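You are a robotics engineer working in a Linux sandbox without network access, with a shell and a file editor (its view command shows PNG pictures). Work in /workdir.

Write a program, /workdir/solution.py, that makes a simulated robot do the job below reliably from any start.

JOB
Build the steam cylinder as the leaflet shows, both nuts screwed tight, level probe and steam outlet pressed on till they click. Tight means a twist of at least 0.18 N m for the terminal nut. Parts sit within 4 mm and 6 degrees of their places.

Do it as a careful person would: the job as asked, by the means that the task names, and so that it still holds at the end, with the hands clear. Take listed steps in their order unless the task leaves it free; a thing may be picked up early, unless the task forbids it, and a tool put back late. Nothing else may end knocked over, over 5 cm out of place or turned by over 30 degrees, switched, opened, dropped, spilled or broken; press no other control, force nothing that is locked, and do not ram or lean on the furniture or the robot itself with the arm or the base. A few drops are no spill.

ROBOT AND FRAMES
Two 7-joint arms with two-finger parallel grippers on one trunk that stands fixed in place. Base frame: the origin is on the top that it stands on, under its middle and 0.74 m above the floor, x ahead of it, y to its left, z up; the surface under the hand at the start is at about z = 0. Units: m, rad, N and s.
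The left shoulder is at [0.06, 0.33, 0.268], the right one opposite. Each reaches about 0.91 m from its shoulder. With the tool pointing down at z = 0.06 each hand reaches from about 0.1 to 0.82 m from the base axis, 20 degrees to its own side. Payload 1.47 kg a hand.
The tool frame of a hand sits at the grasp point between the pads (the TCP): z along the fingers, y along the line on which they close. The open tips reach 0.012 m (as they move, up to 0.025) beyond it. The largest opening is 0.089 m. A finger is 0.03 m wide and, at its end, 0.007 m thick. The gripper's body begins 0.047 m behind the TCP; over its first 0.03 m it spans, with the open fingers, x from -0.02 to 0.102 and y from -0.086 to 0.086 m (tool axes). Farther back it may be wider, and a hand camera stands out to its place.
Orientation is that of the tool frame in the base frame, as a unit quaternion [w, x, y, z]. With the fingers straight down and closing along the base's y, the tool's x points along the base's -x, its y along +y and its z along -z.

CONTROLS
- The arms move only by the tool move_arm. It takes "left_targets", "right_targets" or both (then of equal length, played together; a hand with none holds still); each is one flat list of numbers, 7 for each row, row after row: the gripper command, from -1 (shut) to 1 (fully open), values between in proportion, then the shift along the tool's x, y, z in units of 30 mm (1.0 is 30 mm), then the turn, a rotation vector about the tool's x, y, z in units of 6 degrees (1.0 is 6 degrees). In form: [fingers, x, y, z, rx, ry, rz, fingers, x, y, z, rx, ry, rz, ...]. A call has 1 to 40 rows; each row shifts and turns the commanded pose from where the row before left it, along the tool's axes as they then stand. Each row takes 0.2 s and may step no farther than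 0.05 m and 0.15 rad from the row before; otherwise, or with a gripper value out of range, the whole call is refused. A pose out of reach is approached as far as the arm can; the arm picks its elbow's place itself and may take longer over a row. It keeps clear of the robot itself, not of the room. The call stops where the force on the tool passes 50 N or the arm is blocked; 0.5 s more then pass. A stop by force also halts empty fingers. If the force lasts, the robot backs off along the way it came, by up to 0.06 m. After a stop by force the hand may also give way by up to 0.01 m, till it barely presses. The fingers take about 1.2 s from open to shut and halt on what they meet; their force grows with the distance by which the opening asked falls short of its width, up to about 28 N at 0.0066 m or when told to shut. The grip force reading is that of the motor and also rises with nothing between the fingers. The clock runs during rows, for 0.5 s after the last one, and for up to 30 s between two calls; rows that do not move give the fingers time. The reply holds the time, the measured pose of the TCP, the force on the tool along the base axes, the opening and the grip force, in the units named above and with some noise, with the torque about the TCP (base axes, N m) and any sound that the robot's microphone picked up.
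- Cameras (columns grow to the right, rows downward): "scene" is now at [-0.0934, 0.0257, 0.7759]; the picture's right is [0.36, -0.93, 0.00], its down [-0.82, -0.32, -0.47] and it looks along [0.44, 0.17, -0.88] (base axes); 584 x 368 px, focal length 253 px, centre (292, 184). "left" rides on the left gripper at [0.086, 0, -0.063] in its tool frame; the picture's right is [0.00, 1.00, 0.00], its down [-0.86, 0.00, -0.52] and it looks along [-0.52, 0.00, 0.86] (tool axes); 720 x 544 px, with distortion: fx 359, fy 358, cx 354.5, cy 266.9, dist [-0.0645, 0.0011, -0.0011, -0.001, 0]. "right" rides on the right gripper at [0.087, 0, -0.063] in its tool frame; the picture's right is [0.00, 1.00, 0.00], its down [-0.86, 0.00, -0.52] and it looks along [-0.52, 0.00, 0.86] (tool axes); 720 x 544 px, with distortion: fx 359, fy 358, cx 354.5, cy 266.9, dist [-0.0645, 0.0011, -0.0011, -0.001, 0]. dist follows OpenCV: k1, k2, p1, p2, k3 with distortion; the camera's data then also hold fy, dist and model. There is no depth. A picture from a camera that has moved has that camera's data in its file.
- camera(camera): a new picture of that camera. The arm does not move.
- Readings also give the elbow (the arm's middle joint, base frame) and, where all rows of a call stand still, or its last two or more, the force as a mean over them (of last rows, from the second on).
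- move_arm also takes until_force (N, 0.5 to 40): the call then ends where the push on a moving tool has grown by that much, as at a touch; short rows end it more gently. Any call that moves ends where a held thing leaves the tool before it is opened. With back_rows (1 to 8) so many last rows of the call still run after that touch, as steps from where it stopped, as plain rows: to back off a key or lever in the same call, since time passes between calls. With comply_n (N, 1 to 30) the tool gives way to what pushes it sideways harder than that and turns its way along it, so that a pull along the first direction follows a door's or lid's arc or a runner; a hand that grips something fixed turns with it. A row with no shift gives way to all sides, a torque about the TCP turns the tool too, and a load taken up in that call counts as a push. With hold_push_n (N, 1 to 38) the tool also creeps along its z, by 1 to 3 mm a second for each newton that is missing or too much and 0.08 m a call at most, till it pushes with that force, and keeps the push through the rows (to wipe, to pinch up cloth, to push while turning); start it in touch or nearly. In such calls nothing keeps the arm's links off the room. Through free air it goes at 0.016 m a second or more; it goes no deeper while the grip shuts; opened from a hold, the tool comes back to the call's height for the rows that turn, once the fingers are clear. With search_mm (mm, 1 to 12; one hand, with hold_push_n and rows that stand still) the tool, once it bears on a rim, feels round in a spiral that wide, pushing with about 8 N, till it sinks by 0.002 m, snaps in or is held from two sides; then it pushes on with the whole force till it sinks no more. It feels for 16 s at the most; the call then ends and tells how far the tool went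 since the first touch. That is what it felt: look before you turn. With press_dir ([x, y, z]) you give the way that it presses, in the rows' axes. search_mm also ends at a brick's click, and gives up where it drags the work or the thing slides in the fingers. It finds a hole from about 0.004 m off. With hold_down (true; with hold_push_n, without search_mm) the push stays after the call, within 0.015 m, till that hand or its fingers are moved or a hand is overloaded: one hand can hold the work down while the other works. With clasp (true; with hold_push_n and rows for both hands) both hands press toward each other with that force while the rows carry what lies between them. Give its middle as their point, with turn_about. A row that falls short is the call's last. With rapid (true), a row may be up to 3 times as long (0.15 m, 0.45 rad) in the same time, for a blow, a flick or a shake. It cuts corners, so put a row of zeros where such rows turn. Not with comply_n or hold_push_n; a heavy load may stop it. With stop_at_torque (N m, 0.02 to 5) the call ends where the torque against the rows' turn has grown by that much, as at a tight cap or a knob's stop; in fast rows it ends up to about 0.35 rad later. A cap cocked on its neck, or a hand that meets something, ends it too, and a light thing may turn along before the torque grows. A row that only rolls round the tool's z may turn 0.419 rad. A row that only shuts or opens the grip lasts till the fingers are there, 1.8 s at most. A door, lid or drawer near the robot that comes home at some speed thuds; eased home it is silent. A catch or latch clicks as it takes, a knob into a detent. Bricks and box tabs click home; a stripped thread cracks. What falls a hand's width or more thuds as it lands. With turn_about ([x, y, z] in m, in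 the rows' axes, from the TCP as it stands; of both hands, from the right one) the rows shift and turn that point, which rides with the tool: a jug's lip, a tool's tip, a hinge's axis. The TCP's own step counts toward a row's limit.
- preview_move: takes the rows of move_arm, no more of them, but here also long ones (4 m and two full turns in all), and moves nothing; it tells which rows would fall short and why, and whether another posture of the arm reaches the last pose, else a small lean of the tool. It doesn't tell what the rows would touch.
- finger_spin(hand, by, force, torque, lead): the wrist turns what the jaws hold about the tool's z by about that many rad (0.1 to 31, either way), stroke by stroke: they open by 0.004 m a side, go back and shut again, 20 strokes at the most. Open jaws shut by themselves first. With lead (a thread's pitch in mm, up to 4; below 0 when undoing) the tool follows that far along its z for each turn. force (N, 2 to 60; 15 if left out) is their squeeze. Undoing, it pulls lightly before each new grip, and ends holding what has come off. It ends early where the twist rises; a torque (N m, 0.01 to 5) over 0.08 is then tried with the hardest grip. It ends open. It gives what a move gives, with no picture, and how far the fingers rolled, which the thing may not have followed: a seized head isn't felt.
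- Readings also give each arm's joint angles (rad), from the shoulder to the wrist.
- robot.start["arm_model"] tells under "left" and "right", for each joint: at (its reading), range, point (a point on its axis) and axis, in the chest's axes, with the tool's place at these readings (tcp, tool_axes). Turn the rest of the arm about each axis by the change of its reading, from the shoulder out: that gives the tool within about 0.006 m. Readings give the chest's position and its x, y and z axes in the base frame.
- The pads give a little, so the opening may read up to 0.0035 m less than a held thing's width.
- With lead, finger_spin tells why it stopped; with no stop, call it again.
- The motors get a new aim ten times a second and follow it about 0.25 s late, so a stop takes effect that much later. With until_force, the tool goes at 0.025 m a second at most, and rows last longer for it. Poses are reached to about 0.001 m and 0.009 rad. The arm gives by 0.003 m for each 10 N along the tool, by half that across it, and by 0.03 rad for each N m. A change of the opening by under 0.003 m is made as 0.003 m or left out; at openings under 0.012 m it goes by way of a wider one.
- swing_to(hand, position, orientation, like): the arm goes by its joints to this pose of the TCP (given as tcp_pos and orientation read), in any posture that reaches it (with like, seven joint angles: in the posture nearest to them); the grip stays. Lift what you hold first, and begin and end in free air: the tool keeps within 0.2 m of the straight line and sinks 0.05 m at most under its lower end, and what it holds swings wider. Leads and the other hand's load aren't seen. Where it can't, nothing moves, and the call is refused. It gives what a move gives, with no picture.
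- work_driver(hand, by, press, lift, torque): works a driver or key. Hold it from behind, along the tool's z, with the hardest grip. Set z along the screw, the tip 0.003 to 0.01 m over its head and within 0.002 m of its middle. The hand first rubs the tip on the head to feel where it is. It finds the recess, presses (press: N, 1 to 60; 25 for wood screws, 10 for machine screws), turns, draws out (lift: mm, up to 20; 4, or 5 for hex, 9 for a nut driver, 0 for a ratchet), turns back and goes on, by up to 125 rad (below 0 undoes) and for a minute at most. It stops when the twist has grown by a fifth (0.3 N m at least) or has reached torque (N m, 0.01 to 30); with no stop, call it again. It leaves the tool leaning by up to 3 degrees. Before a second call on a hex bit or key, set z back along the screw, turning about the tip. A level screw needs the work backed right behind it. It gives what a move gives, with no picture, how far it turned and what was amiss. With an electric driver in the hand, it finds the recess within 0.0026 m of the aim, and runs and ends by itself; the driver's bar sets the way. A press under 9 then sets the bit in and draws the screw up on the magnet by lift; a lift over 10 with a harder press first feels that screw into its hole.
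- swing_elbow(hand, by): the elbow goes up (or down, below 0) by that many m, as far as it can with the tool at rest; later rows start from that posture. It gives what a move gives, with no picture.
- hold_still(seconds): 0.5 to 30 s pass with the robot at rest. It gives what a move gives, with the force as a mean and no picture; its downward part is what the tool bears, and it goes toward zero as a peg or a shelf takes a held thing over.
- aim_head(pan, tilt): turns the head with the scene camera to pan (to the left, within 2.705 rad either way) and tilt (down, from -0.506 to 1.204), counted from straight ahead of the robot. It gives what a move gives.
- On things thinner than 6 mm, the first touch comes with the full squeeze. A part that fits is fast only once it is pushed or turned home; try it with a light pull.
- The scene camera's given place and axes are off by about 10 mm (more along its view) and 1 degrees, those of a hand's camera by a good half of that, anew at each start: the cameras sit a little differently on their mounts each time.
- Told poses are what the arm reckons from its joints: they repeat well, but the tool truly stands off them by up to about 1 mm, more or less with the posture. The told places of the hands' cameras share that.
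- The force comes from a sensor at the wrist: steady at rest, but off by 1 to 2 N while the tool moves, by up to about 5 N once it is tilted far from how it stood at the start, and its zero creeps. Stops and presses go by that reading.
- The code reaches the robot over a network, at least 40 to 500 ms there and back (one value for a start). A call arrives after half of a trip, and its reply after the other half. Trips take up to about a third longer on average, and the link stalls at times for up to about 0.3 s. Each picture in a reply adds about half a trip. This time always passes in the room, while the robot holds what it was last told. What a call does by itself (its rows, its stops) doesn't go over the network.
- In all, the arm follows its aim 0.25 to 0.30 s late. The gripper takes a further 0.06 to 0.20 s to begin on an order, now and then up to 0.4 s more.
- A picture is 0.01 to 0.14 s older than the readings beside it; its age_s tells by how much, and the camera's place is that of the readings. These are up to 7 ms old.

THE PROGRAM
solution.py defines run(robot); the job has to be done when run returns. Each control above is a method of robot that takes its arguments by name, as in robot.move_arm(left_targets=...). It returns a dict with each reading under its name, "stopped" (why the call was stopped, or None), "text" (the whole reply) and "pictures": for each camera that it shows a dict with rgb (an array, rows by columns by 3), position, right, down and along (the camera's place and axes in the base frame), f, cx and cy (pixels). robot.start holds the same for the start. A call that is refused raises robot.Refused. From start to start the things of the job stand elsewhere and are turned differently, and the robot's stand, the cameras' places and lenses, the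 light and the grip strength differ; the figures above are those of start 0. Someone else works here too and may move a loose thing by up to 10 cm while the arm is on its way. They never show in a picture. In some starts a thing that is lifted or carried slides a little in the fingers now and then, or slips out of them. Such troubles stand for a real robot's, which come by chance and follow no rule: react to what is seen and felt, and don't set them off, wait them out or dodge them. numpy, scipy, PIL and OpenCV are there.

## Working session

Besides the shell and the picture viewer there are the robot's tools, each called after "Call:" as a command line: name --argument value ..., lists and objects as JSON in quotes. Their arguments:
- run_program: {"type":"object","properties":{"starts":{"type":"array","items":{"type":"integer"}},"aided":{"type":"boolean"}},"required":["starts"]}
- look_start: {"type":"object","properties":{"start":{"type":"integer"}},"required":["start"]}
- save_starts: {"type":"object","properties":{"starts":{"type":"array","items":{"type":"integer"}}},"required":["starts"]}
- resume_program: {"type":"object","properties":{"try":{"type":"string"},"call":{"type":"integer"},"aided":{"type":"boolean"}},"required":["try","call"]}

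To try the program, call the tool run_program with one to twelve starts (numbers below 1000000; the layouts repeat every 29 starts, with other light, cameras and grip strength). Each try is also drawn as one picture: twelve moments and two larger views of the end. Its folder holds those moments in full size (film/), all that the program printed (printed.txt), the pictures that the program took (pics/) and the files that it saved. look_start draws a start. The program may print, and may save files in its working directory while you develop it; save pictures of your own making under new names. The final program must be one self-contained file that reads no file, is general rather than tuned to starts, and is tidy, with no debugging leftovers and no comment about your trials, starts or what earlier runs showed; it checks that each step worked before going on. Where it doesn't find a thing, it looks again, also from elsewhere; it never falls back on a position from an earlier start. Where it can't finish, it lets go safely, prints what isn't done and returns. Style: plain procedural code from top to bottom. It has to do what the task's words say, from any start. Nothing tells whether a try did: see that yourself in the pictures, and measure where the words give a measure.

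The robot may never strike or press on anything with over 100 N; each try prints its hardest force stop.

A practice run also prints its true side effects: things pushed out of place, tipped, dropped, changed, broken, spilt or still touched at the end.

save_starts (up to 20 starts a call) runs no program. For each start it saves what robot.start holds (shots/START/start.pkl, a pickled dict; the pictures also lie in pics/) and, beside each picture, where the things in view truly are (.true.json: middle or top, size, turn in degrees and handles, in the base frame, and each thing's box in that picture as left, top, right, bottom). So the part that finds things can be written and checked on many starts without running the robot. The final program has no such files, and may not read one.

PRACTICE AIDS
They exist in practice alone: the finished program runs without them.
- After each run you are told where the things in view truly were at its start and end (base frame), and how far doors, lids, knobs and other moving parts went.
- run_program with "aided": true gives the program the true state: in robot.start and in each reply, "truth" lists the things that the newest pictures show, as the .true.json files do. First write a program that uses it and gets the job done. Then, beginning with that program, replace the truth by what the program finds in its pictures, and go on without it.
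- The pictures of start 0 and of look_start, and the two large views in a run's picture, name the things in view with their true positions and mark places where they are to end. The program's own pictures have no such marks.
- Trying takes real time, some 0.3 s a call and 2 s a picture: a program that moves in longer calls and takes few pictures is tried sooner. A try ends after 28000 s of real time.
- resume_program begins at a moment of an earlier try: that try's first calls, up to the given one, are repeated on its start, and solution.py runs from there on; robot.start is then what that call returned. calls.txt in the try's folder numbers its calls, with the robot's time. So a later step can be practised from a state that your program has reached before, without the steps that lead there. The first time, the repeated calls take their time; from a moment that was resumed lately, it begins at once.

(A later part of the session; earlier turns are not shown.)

```bash
cd /workdir && cat src/g_plan.py src/h_move.py
```

```text
# ---------------------------------------------------------------- planning grasps

def site(z, width, depth, rank=0, y=0, turned=(0, 0, 0)):
    """A place for the pads, in mm: they close along its y and the tips pass it by up to depth. Rank 0 is best."""
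    return {"frame": shift(0, y / 1000, z / 1000) @ turn(np.radians(turned)), "width": width / 1000,
            "depth": depth / 1000, "rank": rank}


ENDWAYS = (90, 0, 0)
SITES = {
    "strainer": [site(99, 12.8, 10), site(70, 30.2, 12, 2)],
    "electrode": [site(145, 5.7, 20, turned=(0, 0, 90)), site(145, 5.7, 20, 2)],
    "bar": [site(5, 26, 3.5, turned=(0, 0, 90))] + [site(8, 26, 5, 1, y, (0, 0, 90)) for y in (-47, 47)],
    "gasket": [site(2.5, 8.4, 2, 0, y) for y in (71.4, -71.4)],
    "lid": [site(16, 24, 8, turned=(0, 0, angle)) for angle in range(0, 360, 15)],
    "washer": [site(2.4, 24, 4.5)],
    "nut": [site(9, 25.6, 5), site(6, 25.6, 5, 1), site(12.5, 25.6, 5, 1), site(7, 14, 7, 3, turned=ENDWAYS)],
    "probe": [site(46, 16, 8), site(18, 4.8, 6, 3), site(28, 55.8, 6, 4, turned=ENDWAYS)],
    "outlet": [site(36, 22.8, 9), site(10, 33.6, 9, 1), site(23, 45.8, 9, 3, turned=ENDWAYS)],
}
TURNS = np.array([about_z(angle) for angle in range(0, 360, 15)])
LEANS = (0, -15, -30, 15, 25, 33, -45, -68)
MOST_SLOPE = 0.28  # of the line on which the fingers close

# The tilts in which a part is laid down to be gripped anew, the one nearest to its seat first; and where.
STAGES = {"strainer": (0, 90), "electrode": (94,), "nut": (0, 90, 180), "probe": (90,), "outlet": (101, 0, 180)}
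SPOTS = [(0.09, -0.36), (0.04, -0.36), (0.12, -0.33), (-0.125, -0.27), (-0.125, -0.2), (0.05, 0.14), (0.05, 0.22),
         (-0.125, -0.12), (0.12, -0.11), (0.05, 0.29), (-0.06, 0.28)]

# Round the board: table, leaflet, wall, what stands beyond its two ends, and the room under the shell's rim.
SURROUNDINGS = [box(-600, 600, -900, 900, -50, 0), box(385, 500, -900, 900, 0, 900), box(185, 400, -40, 900, 0, 60),
                box(215, 400, -40, 900, 0, 130), box(250, 400, -40, 900, 0, 270),
                box(-170, 170, -900, -440, 0, 78), box(-170, 170, -900, -475, 0, 150), box(-200, 200, 440, 900, 0, 60),
                tube(81, 12, 133, hole=74)]
TRUNK = [tube(55, 0, 800), tube(65, 0, 340, x=60, y=330), tube(65, 0, 340, x=60, y=-330)]
ROOMY, TIGHT, GROUND_GAP = 0.004, 0.001, 0.0012
TRAVEL_LEVELS = (0.26, 0.23, 0.205)
OUT_OF_REACH = []  # hand and pose of the grasps that the robot could not take


def shape(solids, pose=np.eye(4)):
    """Solids prepared for clearance checks."""
    return {"solids": solids, "points": apply(pose, surface(solids, 0.005)), "back": inverse(pose),
            "centres": np.array([solid["centre"] for solid in solids]), "sizes": np.array([solid["size"] for solid in solids])}


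@lru_cache(maxsize=None)
def hand_shape(opening, closing_to=None):
    return shape(fingers(opening, closing_to) + HAND_BODY)


@lru_cache(maxsize=None)
def part_shape(kind):
    return shape(SOLIDS[kind])


def room_without(part):
    """The obstacles while this part is handled."""
    return [shape(*body) for body in bodies(part) + [(SURROUNDINGS, SCENE["board"]), (TRUNK, np.eye(4))]]


def keeps_off(points, body, margin):
    """Whether all the points stay margin away from the body."""
    local = apply(body["back"], points)
    near = (body["centres"] + body["sizes"] + margin > local.min(axis=0)) & (body["centres"] - body["sizes"] - margin < local.max(axis=0))
    return all(distance_to(body["solids"][k], local).min() >= margin for k in np.flatnonzero(near.all(axis=1)))


def is_clear(body, pose, room, margin):
    """Whether the body stays margin away from what is beside it and GROUND_GAP above what is under it."""
    pose = shift(z=max(margin - GROUND_GAP, 0)) @ pose
    points, back = apply(pose, body["points"]), inverse(pose)
    return (all(keeps_off(points, other, margin) for other in room)
            and all(keeps_off(apply(back, other["points"]), body, margin) for other in room))


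def lean_of(tool):
    return np.degrees(np.arctan2(-tool[..., 2, 0], -tool[..., 2, 2]))


def outward_heading(hand, point):
    return heading(point[:2] - ROBOT["arms"][hand]["point"][0][:2])


def strain(hand, tool):
    """How awkward a pose is: the arm folded or stretched, the wrist rolled far, the hand leaning."""
    distance = np.linalg.norm(tool[:2, 3] - ROBOT["arms"][hand]["point"][0][:2])
    roll = wrapped(heading(tool[:3, 1]) + 90 - outward_heading(hand, tool[:3, 3]))
    return 4 * abs(distance - 0.4) + abs(roll) / 360 + abs(lean_of(tool)) / 12 + 8 * abs(tool[2, 1])


def raised(tool, points, level):
    """The tool's pose, lifted until none of the points that ride with it is below level."""
    return shift(z=max(0, level - apply(tool, points)[:, 2].min())) @ tool


def in_reach(hand, tool, points, room):
    """Whether the arm can come down to this pose with its forearm clear of the room."""
    model, joints = ROBOT["arms"][hand], posture(hand, tool)
    if joints is None or posture(hand, raised(tool, points, TRAVEL_LEVELS[-1])) is None:
        return False
    if any(hand == refused[0] and is_near(tool, refused[1], 0.05, 12) for refused in OUT_OF_REACH):
        return False
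    if np.linalg.norm(tool[:2, 3] - ROBOT["arms"][other_hand(hand)]["point"][0][:2]) < 0.17:
        return False
    links = arm_chain(model, joints)
    forearm = np.linspace(apply(links[5], model["point"][5]), apply(links[3], model["point"][3]), 10)[:8]
    return all(keeps_off(forearm, other, 0.052) for other in room)


def turned_copies(kind, pose):
    """The poses in which the part looks just the same."""
    if kind not in SYMMETRY:
        pose = shift(*pose[:3, 3]) @ about_z(heading(pose[:3, 2])) @ about_y(tilt(pose))
    return pose @ TURNS[::SYMMETRY.get(kind, 15) // 15]


def fingerprint(pose):
    return (pose.round(4) + 0).tobytes()


def pad_points(place, lean, headroom):
    """Where on the pad the site may lie so that the pad's lower corner stays off the ground: across and depth."""
    sine, cosine = np.sin(np.radians(lean)), np.cos(np.radians(lean))
    options = [(across, min(place["depth"], (headroom - GROUND_GAP - 0.0003 - 0.015 * abs(sine) + across * sine) / cosine))
               for across in np.array([0, 4, -4, 8, -8, 11, -11]) / 1000]
    options = [(across, depth) for across, depth in options if depth >= (min(place["depth"], 0.005) if lean else 0)]
    options = options[:1] + [option for option in options[1:] if abs(option[0]) == 0.008]
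    return options + [(across, depth / 2) for across, depth in options if not lean]


def grasps(kind, pose):
    """All ways to take the part, best first. Each has the tool's pose and the grip: the part in the tool's frame."""
    found, tried = [], set()
    levels = levels_near(middle(kind, pose))[:2]
    for place, copy in product(SITES[kind], turned_copies(kind, pose)):
        frame = copy @ place["frame"]
        pitch = np.degrees(np.arctan2(-frame[2, 0], frame[2, 2]))
        facing = frame @ about_y(-pitch)
        if abs(frame[2, 1]) > MOST_SLOPE or fingerprint(facing) in tried:
            continue
        tried.add(fingerprint(facing))
        height = frame[2, 3] - abs(frame[2, 1]) * (place["width"] / 2 + 0.012)
        for lean in LEANS:
            for across, depth in {pad for level in levels for pad in pad_points(place, lean, height - level)}:
                pad = shift(across, 0, finger_reach(place["width"]) - depth)
                hold = pad @ about_y(lean - 180)
                tool, grip = facing @ inverse(hold), hold @ about_y(pitch) @ inverse(place["frame"])
                cost = place["rank"] + 150 * (place["depth"] - depth) + 150 * abs(across)
                found += [{"kind": kind, "hand": hand, "tool": tool, "grip": grip, "width": place["width"], "pad": pad,
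                           "cost": cost + strain(hand, tool)} for hand in HANDS]
    return sorted(found, key=lambda grasp: grasp["cost"])


def load_points(grasp):
    """Points of the hand and of the part that it holds, in the tool's frame."""
    return np.vstack([hand_shape(grasp["width"])["points"], apply(grasp["grip"], part_shape(grasp["kind"])["points"])])


def opening_for(grasp, margin):
    return grasp["width"] + 3 * margin + 0.002


def can_take(grasp, room, margin):
    return (is_clear(hand_shape(opening_for(grasp, margin), grasp["width"]), grasp["tool"], room, margin)
            and is_clear(hand_shape(grasp["width"] + 0.002), inverse(grasp["grip"]), [part_shape(grasp["kind"])], 0.0002)
            and in_reach(grasp["hand"], grasp["tool"], load_points(grasp), room))


def goal_at(kind, pose, lowest_lean, highest_lean):
    return {"pose": pose, "copies": turned_copies(kind, pose), "leans": (lowest_lean, highest_lean)}


def placements(grasp, goal, room):
    """Poses of the tool that bring the part to the goal and leave the hand room to open, best first."""
    opened = hand_shape(grasp["width"] + 0.007, grasp["width"])
    tools = goal["copies"] @ inverse(grasp["grip"])
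    tools = tools[(abs(tools[:, 2, 1]) < MOST_SLOPE) & (lean_of(tools) > goal["leans"][0]) & (lean_of(tools) < goal["leans"][1])]
    for margin, low in product((ROOMY, 0.0005), sorted(tools, key=lambda tool: strain(grasp["hand"], tool))):
        tool = raised(low, opened["points"], BOARD_TOP + GROUND_GAP + 0.0003)
        if (tool[2, 3] - low[2, 3] < 0.009 and is_clear(opened, tool, room, margin)
                and in_reach(grasp["hand"], tool, load_points(grasp), room)):
            yield tool


def transfers(kind, pose, goals, room, margins):
    """Each grasp that can bring the part from this pose to one of the goals, with that goal."""
    reached = {}
    for margin, grasp in product(margins, grasps(kind, pose)):
        key = (grasp["hand"], fingerprint(grasp["grip"]))
        if key not in reached:
            reached[key] = next((goal for goal in goals if next(placements(grasp, goal, room), None) is not None), None)
        if reached[key] and (margin >= ROOMY or lean_of(grasp["tool"]) > -40) and can_take(grasp, room, margin):
            yield dict(grasp, opening=opening_for(grasp, margin)), reached[key]


def free_spots(kind, part_tilt, room):
    """Goals on the board where the part can be laid down in this tilt."""
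    headings = (0, 90) if kind == "bar" else (0,) if part_tilt % 180 == 0 else (45, 75, 100)
    for spot, angle in product(SPOTS, headings):
        pose = resting(kind, apply(SCENE["board"], [*spot, 0]), BOARD_TOP, part_tilt, angle)
        if is_clear(part_shape(kind), shift(z=0.002) @ pose, room, 0.012):
            yield goal_at(kind, pose, -46, 46)


def plans(part, seat):
    """Grasps with their goals: the seat if that can be done at once, else a spot from which to go on."""
    kind, room = part["kind"], room_without(part)
    yield from transfers(kind, part["pose"], [seat], room, (ROOMY, TIGHT))
    known = [seat]
    for part_tilt in STAGES.get(kind, (0,)):
        onward = list(known)
        spots = (spot for spot in free_spots(kind, part_tilt, room) if np.linalg.norm((spot["pose"] - part["pose"])[:3, 3]) > 0.01
                 and any(transfers(kind, spot["pose"], onward, room, (0.006,))))
        while some := list(islice(spots, 3)):
            yield from transfers(kind, part["pose"], some, room, (ROOMY, TIGHT))
            known += some


# ---------------------------------------------------------------- getting about

PARKING = {"left": hand_pose((0.3, 0.55, 0.33), 180), "right": hand_pose((0.3, -0.52, 0.33), 180)}
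HELD = {}  # the grasp by which a hand holds a part


def riding(hand):
    """Points of the hand and of what it holds, in the tool's frame."""
    return load_points(HELD[hand]) if hand in HELD else hand_shape(0.018)["points"]


def has_hold(hand, grasp):
    return abs(reading(hand, "gripper_width") - grasp["width"]) < 0.0035


def check_hold(hand):
    if hand in HELD and not has_hold(hand, HELD[hand]):
        raise Trouble("the %s has slipped" % HELD[hand]["kind"])


def creep(hand, goal, force=8, step=0.005):
    """Moves slowly and stops at a touch. True if the way was free."""
    stopped = move(hand, goal, step, until_force=force)["stopped"]
    check_hold(hand)
    return not stopped


def glide(hand, goal, force=8):
    """Moves slowly along a way that should be free."""
    if not creep(hand, goal, force):
        raise Trouble("the %s hand met something on its way" % hand)


def headroom(hand, tool):
    """How far above this pose the hand and its load are well clear of everything."""
    if apply(tool, riding(hand))[:, 2].min() > TRAVEL_LEVELS[1]:
        return 0
    room, opened = room_without(None), hand_shape(round(reading(hand, "gripper_width"), 2))
    for height in np.arange(0, 0.3, 0.015):
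        pose = shift(z=height - 0.025) @ tool
        if is_clear(opened, pose, room, 0.012) and (
                hand not in HELD or is_clear(part_shape(HELD[hand]["kind"]), pose @ HELD[hand]["grip"], room, 0.012)):
            break
    return height


def lift_clear(hand):
    """Rises until the hand and its load are above everything on the board, slowly while things are near."""
    for level in TRAVEL_LEVELS:
        top = raised(AIM[hand], riding(hand), level)
        climb = top[2, 3] - AIM[hand][2, 3]
        if climb < 0.002:
            return
        if reachable(hand, top):
            if slow := min(climb, headroom(hand, AIM[hand])):
                glide(hand, shift(z=slow) @ AIM[hand], 15)
            if slow < climb:
                move(hand, top)
            check_hold(hand)
            return
    raise Trouble("the %s hand cannot rise" % hand)


def park(hand):
    if not np.allclose(AIM[hand], PARKING[hand]):
        lift_clear(hand)
        if not swing(hand, PARKING[hand]):
            raise Trouble("the %s hand cannot get out of the way" % hand)


def is_over(pose, other):
    """Whether the two poses differ by little more than their height."""
    return is_near(shift(z=other[2, 3] - pose[2, 3]) @ pose, other, 0.008, 4)


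def approach(hand, goal, opening):
    """Brings the hand to goal from above, with this opening. False if the arm cannot get there."""
    if not is_over(AIM[hand], goal):
        lift_clear(hand)
        park(other_hand(hand))
        if not any(swing(hand, raised(goal, riding(hand), level)) for level in TRAVEL_LEVELS):
            return False
        check_hold(hand)
    if opening != OPENING[hand]:
        jaws(hand, opening)
    if is_near(AIM[hand], goal, 0.0005, 0.1):
        return True
    if not reachable(hand, goal):
        return False
    slow = headroom(hand, goal)
    if AIM[hand][2, 3] > goal[2, 3] + slow + 0.01:
        move(hand, shift(z=slow) @ goal, 0.025)
    if not is_near(AIM[hand], goal, 0.0005, 0.1):
        glide(hand, goal)
    check_hold(hand)
    return True


# ---------------------------------------------------------------- looking round

CAMERA = (0.086, 0, -0.063)  # in the tool's frame
OVERVIEW_LINES = {"left": (0.26, 0.12), "right": (-0.22, -0.04)}
OVERVIEWS = ((0.36, 0, -20), (0.28, 180, -10), (0.4, 90, -10))  # x, yaw and lean of the hand, one for each round
SEARCH_ORDER = ("electrode", "strainer", "lid", "gasket", "bar", "outlet", "probe", "washer", "nut")
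SURE, PLAUSIBLE = 0.3, 0.2  # scores


def views_from(hand, tools):
    return [look(hand) for tool in tools if approach(hand, tool, FULL_OPENING)]


def overview(hand, x, yaw, lean):
    return views_from(hand, [hand_pose((x, y, 0.31), yaw, lean) for y in OVERVIEW_LINES[hand]])


def views_round_shell(hand):
    place = SCENE["shell"][:2, 3]
    return views_from(hand, [hand_pose((*place, 0.28), outward_heading(hand, place) + roll) for roll in (45, 135, 225, 315)])


def get_bearings():
    """Finds the shell and the board, and measures how both cameras sit. Gives the views of the board."""
    BUILT[:] = [dict(solid) for solid in SOLIDS["shell"]]
    for viewpoint in OVERVIEWS:
        views = []
        for hand in HANDS:
            far_views = overview(hand, *viewpoint)
            MOUNT[hand] = np.eye(4)
            if not views:
                _, SCENE["shell"] = find_shell(far_views)
            round_views = views_round_shell(hand)
            if len(round_views) < 3 or calibrate(hand, round_views, far_views) < SURE:
                break
            views += far_views
        else:
            return views
    raise Trouble("the cylinder shell was not found")


def close_views(point, without=None):
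    """Two views of the point from near by and from different sides, as far as the arms allow."""
    room, views = room_without(without), []
    options = [(hand, hand_pose(point, yaw, lean) @ shift(z=-distance), distance)
               for hand, yaw, lean, distance in product(HANDS, range(0, 360, 45), (0, -20), (0.12, 0.2, 0.28))]
    for hand, tool, _ in sorted(options, key=lambda option: strain(*option[:2]) + 15 * option[2]):
        if views and (hand != views[0]["hand"] or tool[:3, 1] @ views[0]["tool"][:3, 1] > 0.2):
            continue
        hidden = any(hidden_by(solid, apply(inverse(pose), [point + 0.006 * UP]), apply(inverse(pose) @ tool, CAMERA))[0]
                     for solids, pose in bodies(without) for solid in solids)
        opened = hand_shape(FULL_OPENING)
        if not hidden and is_clear(opened, shift(z=-0.02) @ tool, room, 0.012) and in_reach(hand, tool, opened["points"], room):
            views += views_from(hand, [tool])
            if len(views) == 2:
                break
    return views


def inspect(part):
    """Looks closely at a part and notes how it lies. False if it is not there."""
    point = middle(part["kind"], part["pose"])
    score, pose = identify(close_views(point, part), part["kind"], point, 0.014, part)
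    if score > PLAUSIBLE:
        gap = support_gap(part["kind"], pose)
        part["pose"] = shift(z=-gap * (abs(gap) < 0.003)) @ pose
    return score > PLAUSIBLE


def take_stock(kinds, views=None):
    """Finds where these parts lie, looking again from elsewhere for any that is missing."""
    LOOSE.clear()
    for viewpoint in OVERVIEWS:
        views = views or [view for hand in HANDS for view in overview(hand, *viewpoint)]
        for kind in SEARCH_ORDER:
            missing = kinds.count(kind) - sum(part["kind"] == kind for part in LOOSE)
            for score, pose in leads(views, kind, missing) if missing else ():
                part = {"kind": kind, "pose": pose}
                if missing and is_new(part) and ((score > SURE and kind != kinds[0]) or inspect(part)) and is_new(part):
                    LOOSE.append(part)
                    missing -= 1
        if len(LOOSE) == len(kinds):
            break
        views = None


def is_new(part):
    """Whether no known part already lies there."""
    return all(np.linalg.norm(middle(part["kind"], part["pose"]) - middle(other["kind"], other["pose"])) > 0.014 for other in LOOSE)


def review_cylinder(views, others):
    """Measures anew where the cylinder stands."""
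    _, SCENE["shell"] = refine(views, BUILT, SCENE["shell"], (1, 1, 0.5, 0.01, 0.01, 0.5), others, SCENE["shell"])


def review_pins(views, others):
    """Measures anew how the pins in the cylinder lean."""
    for pin in BUILT:
        if pin["name"] in PINS and not pin.get("held"):
            rest = [solid for solid in BUILT if solid is not pin]
            score, pose = follow(views, [pin], SCENE["shell"], 0.006, (1, 1, 0.01, 0.01, 0.01, 0.01), others + [(rest, SCENE["shell"])])
            if score > PLAUSIBLE:
                pin["centre"] = apply(inverse(SCENE["shell"]) @ pose, pin["centre"])
```

```bash
cd /workdir && cat src/i_handle.py src/j_build.py devk.py
```

```text
# ---------------------------------------------------------------- handling a part

def come_down_on(part, grasp):
    """Brings the open fingers round the part, after a last look. False if the arm cannot get there."""
    hand, kind = grasp["hand"], part["kind"]
    if not approach(hand, shift(z=0.045) @ grasp["tool"], grasp["opening"]) or not reachable(hand, grasp["tool"]):
        OUT_OF_REACH.append((hand, grasp["tool"]))
        return False
    score, pose = follow([look(hand)], SOLIDS[kind], part["pose"], 0.005, (1.5, 1.5, 0.01, 0.01, 0.01, 0.01), bodies(part))
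    if score < 0.6 * PLAUSIBLE:
        raise Trouble("the %s is no longer where it was" % kind)
    grasp["tool"] = pose @ inverse(part["pose"]) @ grasp["tool"]
    creep(hand, shift(z=-0.0007) @ grasp["tool"], 4, 0.004)
    if AIM[hand][2, 3] > grasp["tool"][2, 3] + 0.003:
        raise Trouble("the fingers met something on their way to the %s" % kind)
    return True


def pick(part, grasp):
    """Takes the part. False if the arm cannot get there."""
    hand = grasp["hand"]
    if not come_down_on(part, grasp):
        return False
    jaws(hand, 0)
    if not has_hold(hand, grasp):
        jaws(hand, grasp["opening"])
        raise Trouble("the fingers missed the %s" % part["kind"])
    across, _, along = apply(inverse(tool_pose(hand)), grasp["tool"][:3, 3])
    HELD[hand] = dict(grasp, planned=grasp["grip"], grip=shift(across, 0, along) @ grasp["grip"])
    LOOSE[:] = [other for other in LOOSE if other is not part]
    return True


def measure_grip(view, grasp):
    """How the part sits in the fingers; it may have slid down. An electrode, seen edge on, does not show how far."""
    solids, others = SOLIDS[grasp["kind"]], bodies()
    pad = view["tool"] @ grasp["pad"]
    level_pad = pad @ about_y(lean_of(pad))
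    slides, spread = ((0,), 0.01) if grasp["kind"] == "electrode" else (np.arange(0, 0.016, 0.003), 1)
    fits = []
    for slide in slides:
        pose = shift(z=-slide) @ view["tool"] @ grasp["planned"]
        _, pose = scan([view], solids, pose, 0.0015, others, level_pad[:3, 1:3].T * [[1], [spread]])
        score, pose = refine([view], solids, pose, (0.002, 0.4, spread, 0.3, 0.002, 1.5), others, level_pad)
        fits.append((score - 4 * slide, pose))
    score, pose = best(fits)
    return inverse(view["tool"]) @ pose if score > PLAUSIBLE else grasp["planned"]


def present(hand, goal, height):
    """Brings the held part this high above the goal. Gives the view from there and the tool's pose at the goal."""
    grasp = HELD[hand]
    for tool in islice(placements(dict(grasp, grip=grasp["planned"]), goal, room_without(None)), 8):
        if approach(hand, shift(z=height) @ tool, 0) and reachable(hand, tool):
            view = look(hand)
            grasp["grip"] = measure_grip(view, grasp)
            return view, tool @ grasp["planned"] @ inverse(grasp["grip"])
    raise Trouble("the %s cannot be brought to its place in this grip" % grasp["kind"])


def release(hand):
    jaws(hand, HELD.pop(hand)["width"] + 0.007)
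    lift_clear(hand)


def lay_down(hand, spot):
    """Lays the held part on the board. Gives it as a loose part."""
    _, tool = present(hand, spot, 0.03)
    glide(hand, shift(z=0.015) @ tool)
    creep(hand, shift(z=-0.002) @ tool, 3, 0.002)
    part = {"kind": HELD[hand]["kind"], "pose": spot["pose"]}
    LOOSE.insert(0, part)
    release(hand)
    return part


def let_go():
    """Puts back whatever is still between the fingers, and lifts the hands clear."""
    for hand, grasp in list(HELD.items()):
        with suppress(Trouble):
            grasp["width"] = jaws(hand, 0)
            if grasp["width"] > 0.002 and approach(hand, shift(z=0.06) @ grasp["tool"], 0):
                creep(hand, shift(z=-0.002) @ grasp["tool"], 4, 0.003)
        release(hand)
    for hand in HANDS:
        lift_clear(hand)


# ---------------------------------------------------------------- the steps of the leaflet

def place_of(step):
    """The part's pose in the cylinder's frame."""
    return shift(*np.array(step[1:4]) / 1000) @ about_z(step[4])


def seat_of(step):
    """The goal at which the part is let go."""
    lean = 36 if step[0] in ("electrode", "probe", "outlet") else 8
    return goal_at(step[0], SCENE["shell"] @ shift(z=LET_GO.get(step[0], 0)) @ place_of(step), -lean, lean)


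def gates(step):
    """Where the part's bottom has to be when it meets each of its guides, in the base frame."""
    reach = 0.06 if step[0] in ("bar", "lid") else 0.01
    for name in GUIDES[step[0]]:
        guides = [solid for solid in BUILT if solid["name"] == name
                  and np.linalg.norm((solid["centre"] - place_of(step)[:3, 3])[:2]) < reach]
        yield apply(SCENE["shell"], [*np.mean([solid["centre"][:2] for solid in guides], axis=0), top_of(guides[0])])


def feel_for_hole(hand):
    down = AIM[hand][:3, :3].T @ -UP
    move(hand, AIM[hand], hold_push_n=8, search_mm=4, press_dir=down.tolist())


def sink(hand, gate, level):
    """Lowers the tool from a gate's level to this one, feeling for the way in where the part catches. True if it gets in."""
    inside = max(gate - 0.0075, level + 0.003)
    for second_go in (False, True):
        if second_go:
            feel_for_hole(hand)
        creep(hand, shift(z=min(0, level - 0.002 - AIM[hand][2, 3])) @ AIM[hand], 7, 0.003)
        if tool_pose(hand)[2, 3] < (inside if second_go else min(inside, level + 0.005)):
            return True
    return False


def thread_in(hand, gate_tools, seated_tool):
    """Lowers the held part past each of its guides in turn. True if it reaches its seat."""
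    creep(hand, shift(z=0.005) @ gate_tools[0], 4)
    settle(hand, gate_tools[0], HELD[hand]["grip"][:3, 3])
    for above, below in zip(gate_tools, gate_tools[1:]):
        if not (sink(hand, above[2, 3], below[2, 3] + 0.006) and creep(hand, shift(*(below - above)[:2, 3]) @ AIM[hand], 10)):
            return False
    return sink(hand, gate_tools[-1][2, 3], seated_tool[2, 3])


def insert(hand, step):
    """Lowers the held part into its seat and lets it go."""
    for _ in range(3):
        seat, before = seat_of(step), SCENE["shell"]
        view, tool = present(hand, seat, next(gates(step))[2] - seat["pose"][2, 3] + HOVER.get(step[0], 0.022))
        grip = HELD[hand]["grip"]
        review_cylinder([view], [(SOLIDS[step[0]], view["tool"] @ grip)])
        tool = SCENE["shell"] @ inverse(before) @ tool
        if thread_in(hand, [shift(*(gate - (tool @ grip)[:3, 3])) @ tool for gate in gates(step)], tool):
            release(hand)
            return
        glide(hand, shift(z=view["tool"][2, 3] - AIM[hand][2, 3]) @ AIM[hand], 15)
    raise Trouble("the %s does not go into its place" % step[0])


def find_seated(step):
    """Looks for the step's part in its place, home or not. Gives its pose, or None."""
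    kind, home = step[0], SCENE["shell"] @ place_of(step)
    views, others = close_views(np.r_[home[:2, 3], 0.19]), bodies()
    if not views:
        return None
    fits = [follow(views, SOLIDS[kind], shift(z=height) @ home, 0.005, (1.5, 1.5, 1.5, 2, 2, 2), others)
            for height in np.arange(0, LET_GO.get(kind, 0) + 0.002, 0.003)]
    score, pose = best(by_colour(views, kind, fit, others) for fit in fits)
    others = [(SOLIDS[kind], pose)] if score > PLAUSIBLE else []
    review_cylinder(views, others)
    review_pins(views, others)
    return pose if score > PLAUSIBLE else None


def is_home(step, pose):
    return pose is not None and pose[2, 3] < place_of(step)[2, 3] + 0.0035


def note_built(step, pose):
    """Adds the part to the cylinder. Its pins stand where they were measured, until the lid holds them."""
    for pin in BUILT:
        if step[0] == "lid" and pin["name"] in PINS:
            pin.update(centre=np.r_[np.round(pin["centre"][:2] / 0.05) * 0.05, pin["centre"][2]], held=True)
    for solid in SOLIDS[step[0]]:
        built = dict(placed(solid, place_of(step)), edges=solid["round"])
        if solid["name"] in PINS:
            built["centre"][:2] = apply(inverse(SCENE["shell"]) @ pose, solid["centre"])[:2]
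        BUILT.append(built)


def tighten(pose):
    """Runs the nut down its stud until it takes the torque."""
    nut, room = {"kind": "nut", "pose": shift(*pose[:3, 3])}, room_without(None)
    grip_point = pose[:3, 3] + (finger_reach(NUT_WIDTH) + 0.001) * UP
    options = [(hand, hand_pose(grip_point, outward_heading(hand, pose[:3, 3]) + roll - 180)) for hand in HANDS for roll in (75, 105)]
    for hand, tool in sorted(options, key=lambda option: strain(*option)):
        grasp = {"hand": hand, "tool": tool, "opening": NUT_WIDTH + 0.014}
        if in_reach(hand, tool, riding(hand), room) and come_down_on(nut, grasp):
            break
    else:
        raise Trouble("no hand can turn the nut")
    start, turned = AIM[hand], 0
    for _ in range(5):
        reply = call("finger_spin", hand=hand, by=15, force=15, torque=TIGHT_TORQUE, lead=1000 * PITCH)
        AIM[hand], OPENING[hand] = tool_pose(hand), reading(hand, "gripper_width")
        turned += reply["fingers rolled"]
        if reply["stopped"]:
            break
        move(hand, shift(z=-min(turned * PITCH / (2 * np.pi), LET_GO["nut"])) @ start)
    jaws(hand, grasp["opening"])
    lift_clear(hand)
    if "torque" not in (reply["stopped"] or ""):
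        raise Trouble("the nut did not get tight")


def press_home(kind, pose):
    """Presses on the part's top with the shut fingers until it clicks."""
    room, top = room_without(None), apply(pose, UP * max(map(top_of, SOLIDS[kind])))
    options = [(hand, hand_pose(top + finger_reach(0) * UP, yaw)) for hand in HANDS for yaw in range(0, 360, 45)]
    for hand, tool in sorted(options, key=lambda option: strain(*option)):
        if in_reach(hand, tool, riding(hand), room) and approach(hand, shift(z=0.03) @ tool, 0):
            break
    else:
        raise Trouble("no hand can press the %s" % kind)
    glide(hand, shift(z=0.008) @ tool)
    settle(hand, tool)
    free, force = np.array(reading(hand, "wrist_force")), np.zeros(3)
    creep(hand, shift(z=-0.04) @ AIM[hand], 4, 0.002)
    for _ in range(40):
        stopped = move(hand, shift(*(0.00015 * force[:2]), -0.0025) @ AIM[hand], stop_at_torque=5)["stopped"]
        force = reading(hand, "wrist_force") - free
        if CLICKS or stopped or force[2] > 46:
            break
    move(hand, shift(z=0.02) @ tool_pose(hand), 0.005)
    lift_clear(hand)
    if not CLICKS:
        raise Trouble("the %s did not click" % kind)


def bring_to_seat(step):
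    """Takes a part of the step's kind to its seat, laying it down on the way where it needs another grip."""
    kind = step[0]
    part = min((part for part in LOOSE if part["kind"] == kind), key=lambda part: tilt(part["pose"]), default=None)
    for _ in range(6):
        if part is None or not inspect(part):
            raise Trouble("the %s was not found" % kind)
        seat = seat_of(step)
        grasp, goal = next((plan for plan in islice(plans(part, seat), 15) if pick(part, plan[0])), (None, None))
        if goal is seat:
            insert(grasp["hand"], step)
            return
        if goal is None:
            break
        part = lay_down(grasp["hand"], goal)
    raise Trouble("no way was found to grip the %s" % kind)


def do_step(index, after_trouble):
    """Does one step of the leaflet. After trouble, it first finds out how things now stand."""
    step, kind, pose = STEPS[index], STEPS[index][0], None
    if after_trouble:
        let_go()
        pose = find_seated(step)
        take_stock([later[0] for later in STEPS[index + (pose is not None):]])
    if pose is None:
        CLICKS.clear()
        bring_to_seat(step)
        pose = find_seated(step)
    if pose is not None and kind == "nut":
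        tighten(pose)
        pose = find_seated(step)
    if pose is not None and kind in ("probe", "outlet") and not (CLICKS and is_home(step, pose)):
        CLICKS.clear()
        press_home(kind, pose)
        pose = find_seated(step)
    if not is_home(step, pose):
        raise Trouble("the %s does not sit in its place" % kind)
    note_built(step, pose)


def run(robot):
    connect(robot)
    done, setbacks = 0, 0
    try:
        take_stock([step[0] for step in STEPS], get_bearings())
        while done < len(STEPS):
            try:
                do_step(done, setbacks > 0)
                done, setbacks = done + 1, 0
            except Trouble as trouble:
                setbacks += 1
                if setbacks > 4:
                    raise
                print("Trying again:", trouble)
    except Trouble as trouble:
        print("Stopped:", trouble)
        with suppress(Trouble):
            let_go()
    for hand in HANDS:
        with suppress(Trouble):
            park(hand)
    print("Not done: " + ", ".join(step[0] for step in STEPS[done:]) if STEPS[done:] else "The steam cylinder is built.")
# dev logging wrapped round the solution's functions
import pickle, builtins, time, traceback
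def log(*a): builtins.print(*a,file=open('log.txt','a'))
def r1(v,k=1000): return np.round(np.array(v)*k,1).tolist()
def now(): return '%6.1f %4.0f #%d'%(ROBOT['now']['time_s'],time.process_time(),NCALL[0])
PRESS=[]; NCALL=[0]; TRUTH={}; NPIC=[0]
HH={'strainer':108,'electrode':160,'bar':10,'gasket':5,'lid':24,'washer':5,'nut':14,'probe':56,'outlet':46}
def compare(kind,pose):
    c=apply(pose,[0,0,HH[kind]/2000]); ts=[t for t in TRUTH.get('last',[]) if kind in t['name']]
    o='%s %s t%.1f h%.0f'%(kind,r1(c),tilt(pose),heading(pose[:3,2] if 20<tilt(pose)<160 else pose[:3,0]))
    if not ts: return o
    t=min(ts,key=lambda t:np.linalg.norm(c-t['centre']))
    return o+' ERR %s true t%d y%d'%(r1(c-t['centre']),t['tilt'],t['yaw'])
def wrap(name,after=None,before=None):
    f=globals()[name]
    def g(*a,**k):
        if before: before(*a,**k)
        r=f(*a,**k)
        if after: after(r,*a,**k)
        return r
    globals()[name]=g
def a_call(r,control,**k):
    NCALL[0]+=1
    if r.get('truth') and r.get('pictures'): TRUTH['last']=r['truth']
    h=k.get('hand') or k.get('camera') or ('left' if 'left_targets' in k else 'right')
    t=[l for l in r['text'].split('\n') if l.strip() and not l.startswith(('left_','right_','chest','head','time_s','left joints','right joints'))]
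    t=' | '.join(t).replace('the force on the tool changed by as much as was asked; the commanded pose now lies on the row\'s line, as far along as the tool got','TOUCH')
    if control=='camera': builtins.print(now(),'camera',h,file=open('calls.log','a')); return
    line=(now(),control[:5],h[0],{a:b for a,b in k.items() if a in('until_force','hold_push_n','search_mm')} or '','p',r1(r[h+'_tcp_pos']),'y%.0f l%.0f'%(heading(tool_pose(h)[:3,1])-90,lean_of(tool_pose(h))),'q',np.round(np.degrees(r[h+'_joint angles'])).astype(int).tolist(),'F',r[h+'_wrist_force'],'w',r[h+'_gripper_width'],t[:300])
    builtins.print(*line,file=open('calls.log','a'))
    if 'stop_at_torque' in k: PRESS[:]=PRESS[-1:]+[r[h+'_wrist_force']]; t+=' before %s'%PRESS[0]; line+=(PRESS[0],)
    if 'left the tool' in t: log(now(),'  DROP',PICKT[1]['kind'],'%.1f s after pick at'%(r['time_s']-PICKT[0]),r1(PICKT[1]['tool'][:3,3]),'now',r1(r[h+'_tcp_pos']),control,'thud' in t); return
    if 'hold_push_n' in k or 'heard' in t or control=='finger_spin' or (r['stopped'] and 'TOUCH' not in t): log('   ',*line)
wrap('call',a_call)
def a_look(v,hand):
    v['n']=NPIC[0]=NPIC[0]+1
    if SAVE: pickle.dump(dict(pic=v['lens'],hand=hand,tool=v['tool'],w=v['opening'],truth=TRUTH.get('last'),state=(MOUNT,WHITE,SCENE,BUILT,LOOSE,HELD)),open('v%03d.pkl'%v['n'],'wb'))
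wrap('look',a_look)
def vs(views): return 'v'+','.join(str(v['n']) for v in views)
wrap('calibrate',lambda r,h,a,b:log(now(),'cal',h,'%.2f'%r,r1(SCENE['shell'][:3,3]),'%.1f'%heading(SCENE['shell'][:3,0]),r1(MOUNT[h][:3,3])))
wrap('take_stock',lambda r,k,v=None:log(now(),'stock',len(LOOSE),'of',len(k),' '.join('%s%s t%.0f'%(p['kind'][0],np.round(middle(p['kind'],p['pose'])[:2]*1000).astype(int).tolist(),tilt(p['pose'])) for p in LOOSE)))
LEAD=[0]
wrap('leads',lambda r,v,k,c:(LEAD.__setitem__(0,0),(len(r)<c or r[c-1][0]<SURE) and log(now(),'  leads',k,['%.2f %s'%(s,r1(middle(k,p))) for s,p in r])),lambda *a:LEAD.__setitem__(0,1))
wrap('identify',lambda r,v,k,*a:LEAD[0] or log(now(),'  identify',vs(v),'%.2f'%r[0],compare(k,r[1]) if r[1] is not None else None))
def kind_of(solids): return next((k for k in HH if SOLIDS[k] is solids),None)
INSEAT=[0]
wrap('find_seated',lambda r,s:(INSEAT.__setitem__(0,0),log(now(),'  seated',SEAT[-1][0] if SEAT else None,'%.2f'%max([0]+[x[1] for x in SEAT]),None if r is None else 'dz %.1f '%((r-place_of(s))[2,3]*1000)+compare(s[0],r))),lambda s:(INSEAT.__setitem__(0,1),SEAT.clear()))
SEAT=[]
wrap('by_colour',lambda r,v,*a:INSEAT[0] and SEAT.append((vs(v),r[0])))
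wrap('follow',lambda r,v,s,p,*a:kind_of(s) and not INSEAT[0] and log(now(),'  follow',vs(v),'%.2f'%r[0],'d',r1(middle(kind_of(s),r[1])-middle(kind_of(s),p)),compare(kind_of(s),r[1])))
wrap('come_down_on',lambda r,p,g:r or log(now(),'  UNREACHABLE'),lambda p,g:log(now(),'  grasp',g['hand'],'y%.0f l%.0f'%(heading(g['tool'][:3,1])-90,lean_of(g['tool'])),r1(g['tool'][:3,3]),'w',g.get('width'),'open %.4f'%g['opening'],'pad',r1(g['pad'][:3,3]) if 'pad' in g else ''))
BEST=[]
wrap('refine',lambda r,*a:BEST.append(round(r[0],2)))
def a_grip(r,v,g):
    d=inverse(g['pad'])@r@inverse(g['planned'])@g['pad']
    log(now(),'  grip',vs([v]),max(BEST),'d',r1(d[:3,3]),r1(turn_vector(d),57.3),'w',v['opening'],compare(g['kind'],v['tool']@r),'PRIOR',compare(g['kind'],v['tool']@g['grip']).split('ERR')[-1].split('true')[0])
wrap('measure_grip',a_grip,lambda *a:BEST.clear())
wrap('review_cylinder',lambda r,v,o:log(now(),'  review',vs(v),r1(SCENE['shell'][:3,3]),'%.1f'%heading(SCENE['shell'][:3,0]),' '.join(s['name'][0]+str(r1(s['centre'][:2])) for s in BUILT if s['name'] in PINS and not s.get('held')),[t['centre'] for t in TRUTH.get('last',[]) if 'shell' in t['name']]))
wrap('sink',lambda r,h,g,l:log(now(),'  sink',r,'dz %.1f'%((tool_pose(h)[2,3]-l)*1000),'F',reading(h,'wrist_force')))
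wrap('lay_down',None,lambda h,s:log(now(),'  lay down at',r1(s['pose'][:3,3]),'t%.0f'%tilt(s['pose'])))
def b_step(i,again):
    step=STEPS[i]
    pickle.dump((MOUNT,WHITE,SCENE,BUILT,LOOSE,AIM,OPENING),open('state%02d.pkl'%STEPS.index(step),'wb')); log(now(),'STEP',STEPS.index(step),step[0])
wrap('do_step',None,b_step)
def reachable(hand, goal):
    t=ROBOT["robot"].preview_move(**{hand + "_targets": rows_between(hand, AIM[hand], goal, 0.04)})["text"]
    if "every row is in reach" not in t: log(now(),'  PREVIEW',hand,r1(goal[:3,3]),'y%.0f l%.0f'%(heading(goal[:3,1])-90,lean_of(goal)),t[:300].replace('\n',' '))
    return "every row is in reach" in t
wrap('swing',lambda r,h,g:r or log(now(),'  NOSWING',h,r1(g[:3,3]),'y%.0f l%.0f'%(heading(g[:3,1])-90,lean_of(g))))
PICKT=[0,None]
wrap('pick',lambda r,p,g:PICKT.__setitem__(slice(0,2),[ROBOT['now']['time_s'],g]))
def print(*a): log(now(),'PRINT',*a); builtins.print(*a)
run0=run
def run(robot):
    try: run0(robot)
    except Exception: log(traceback.format_exc()); builtins.print('CRASH')
```

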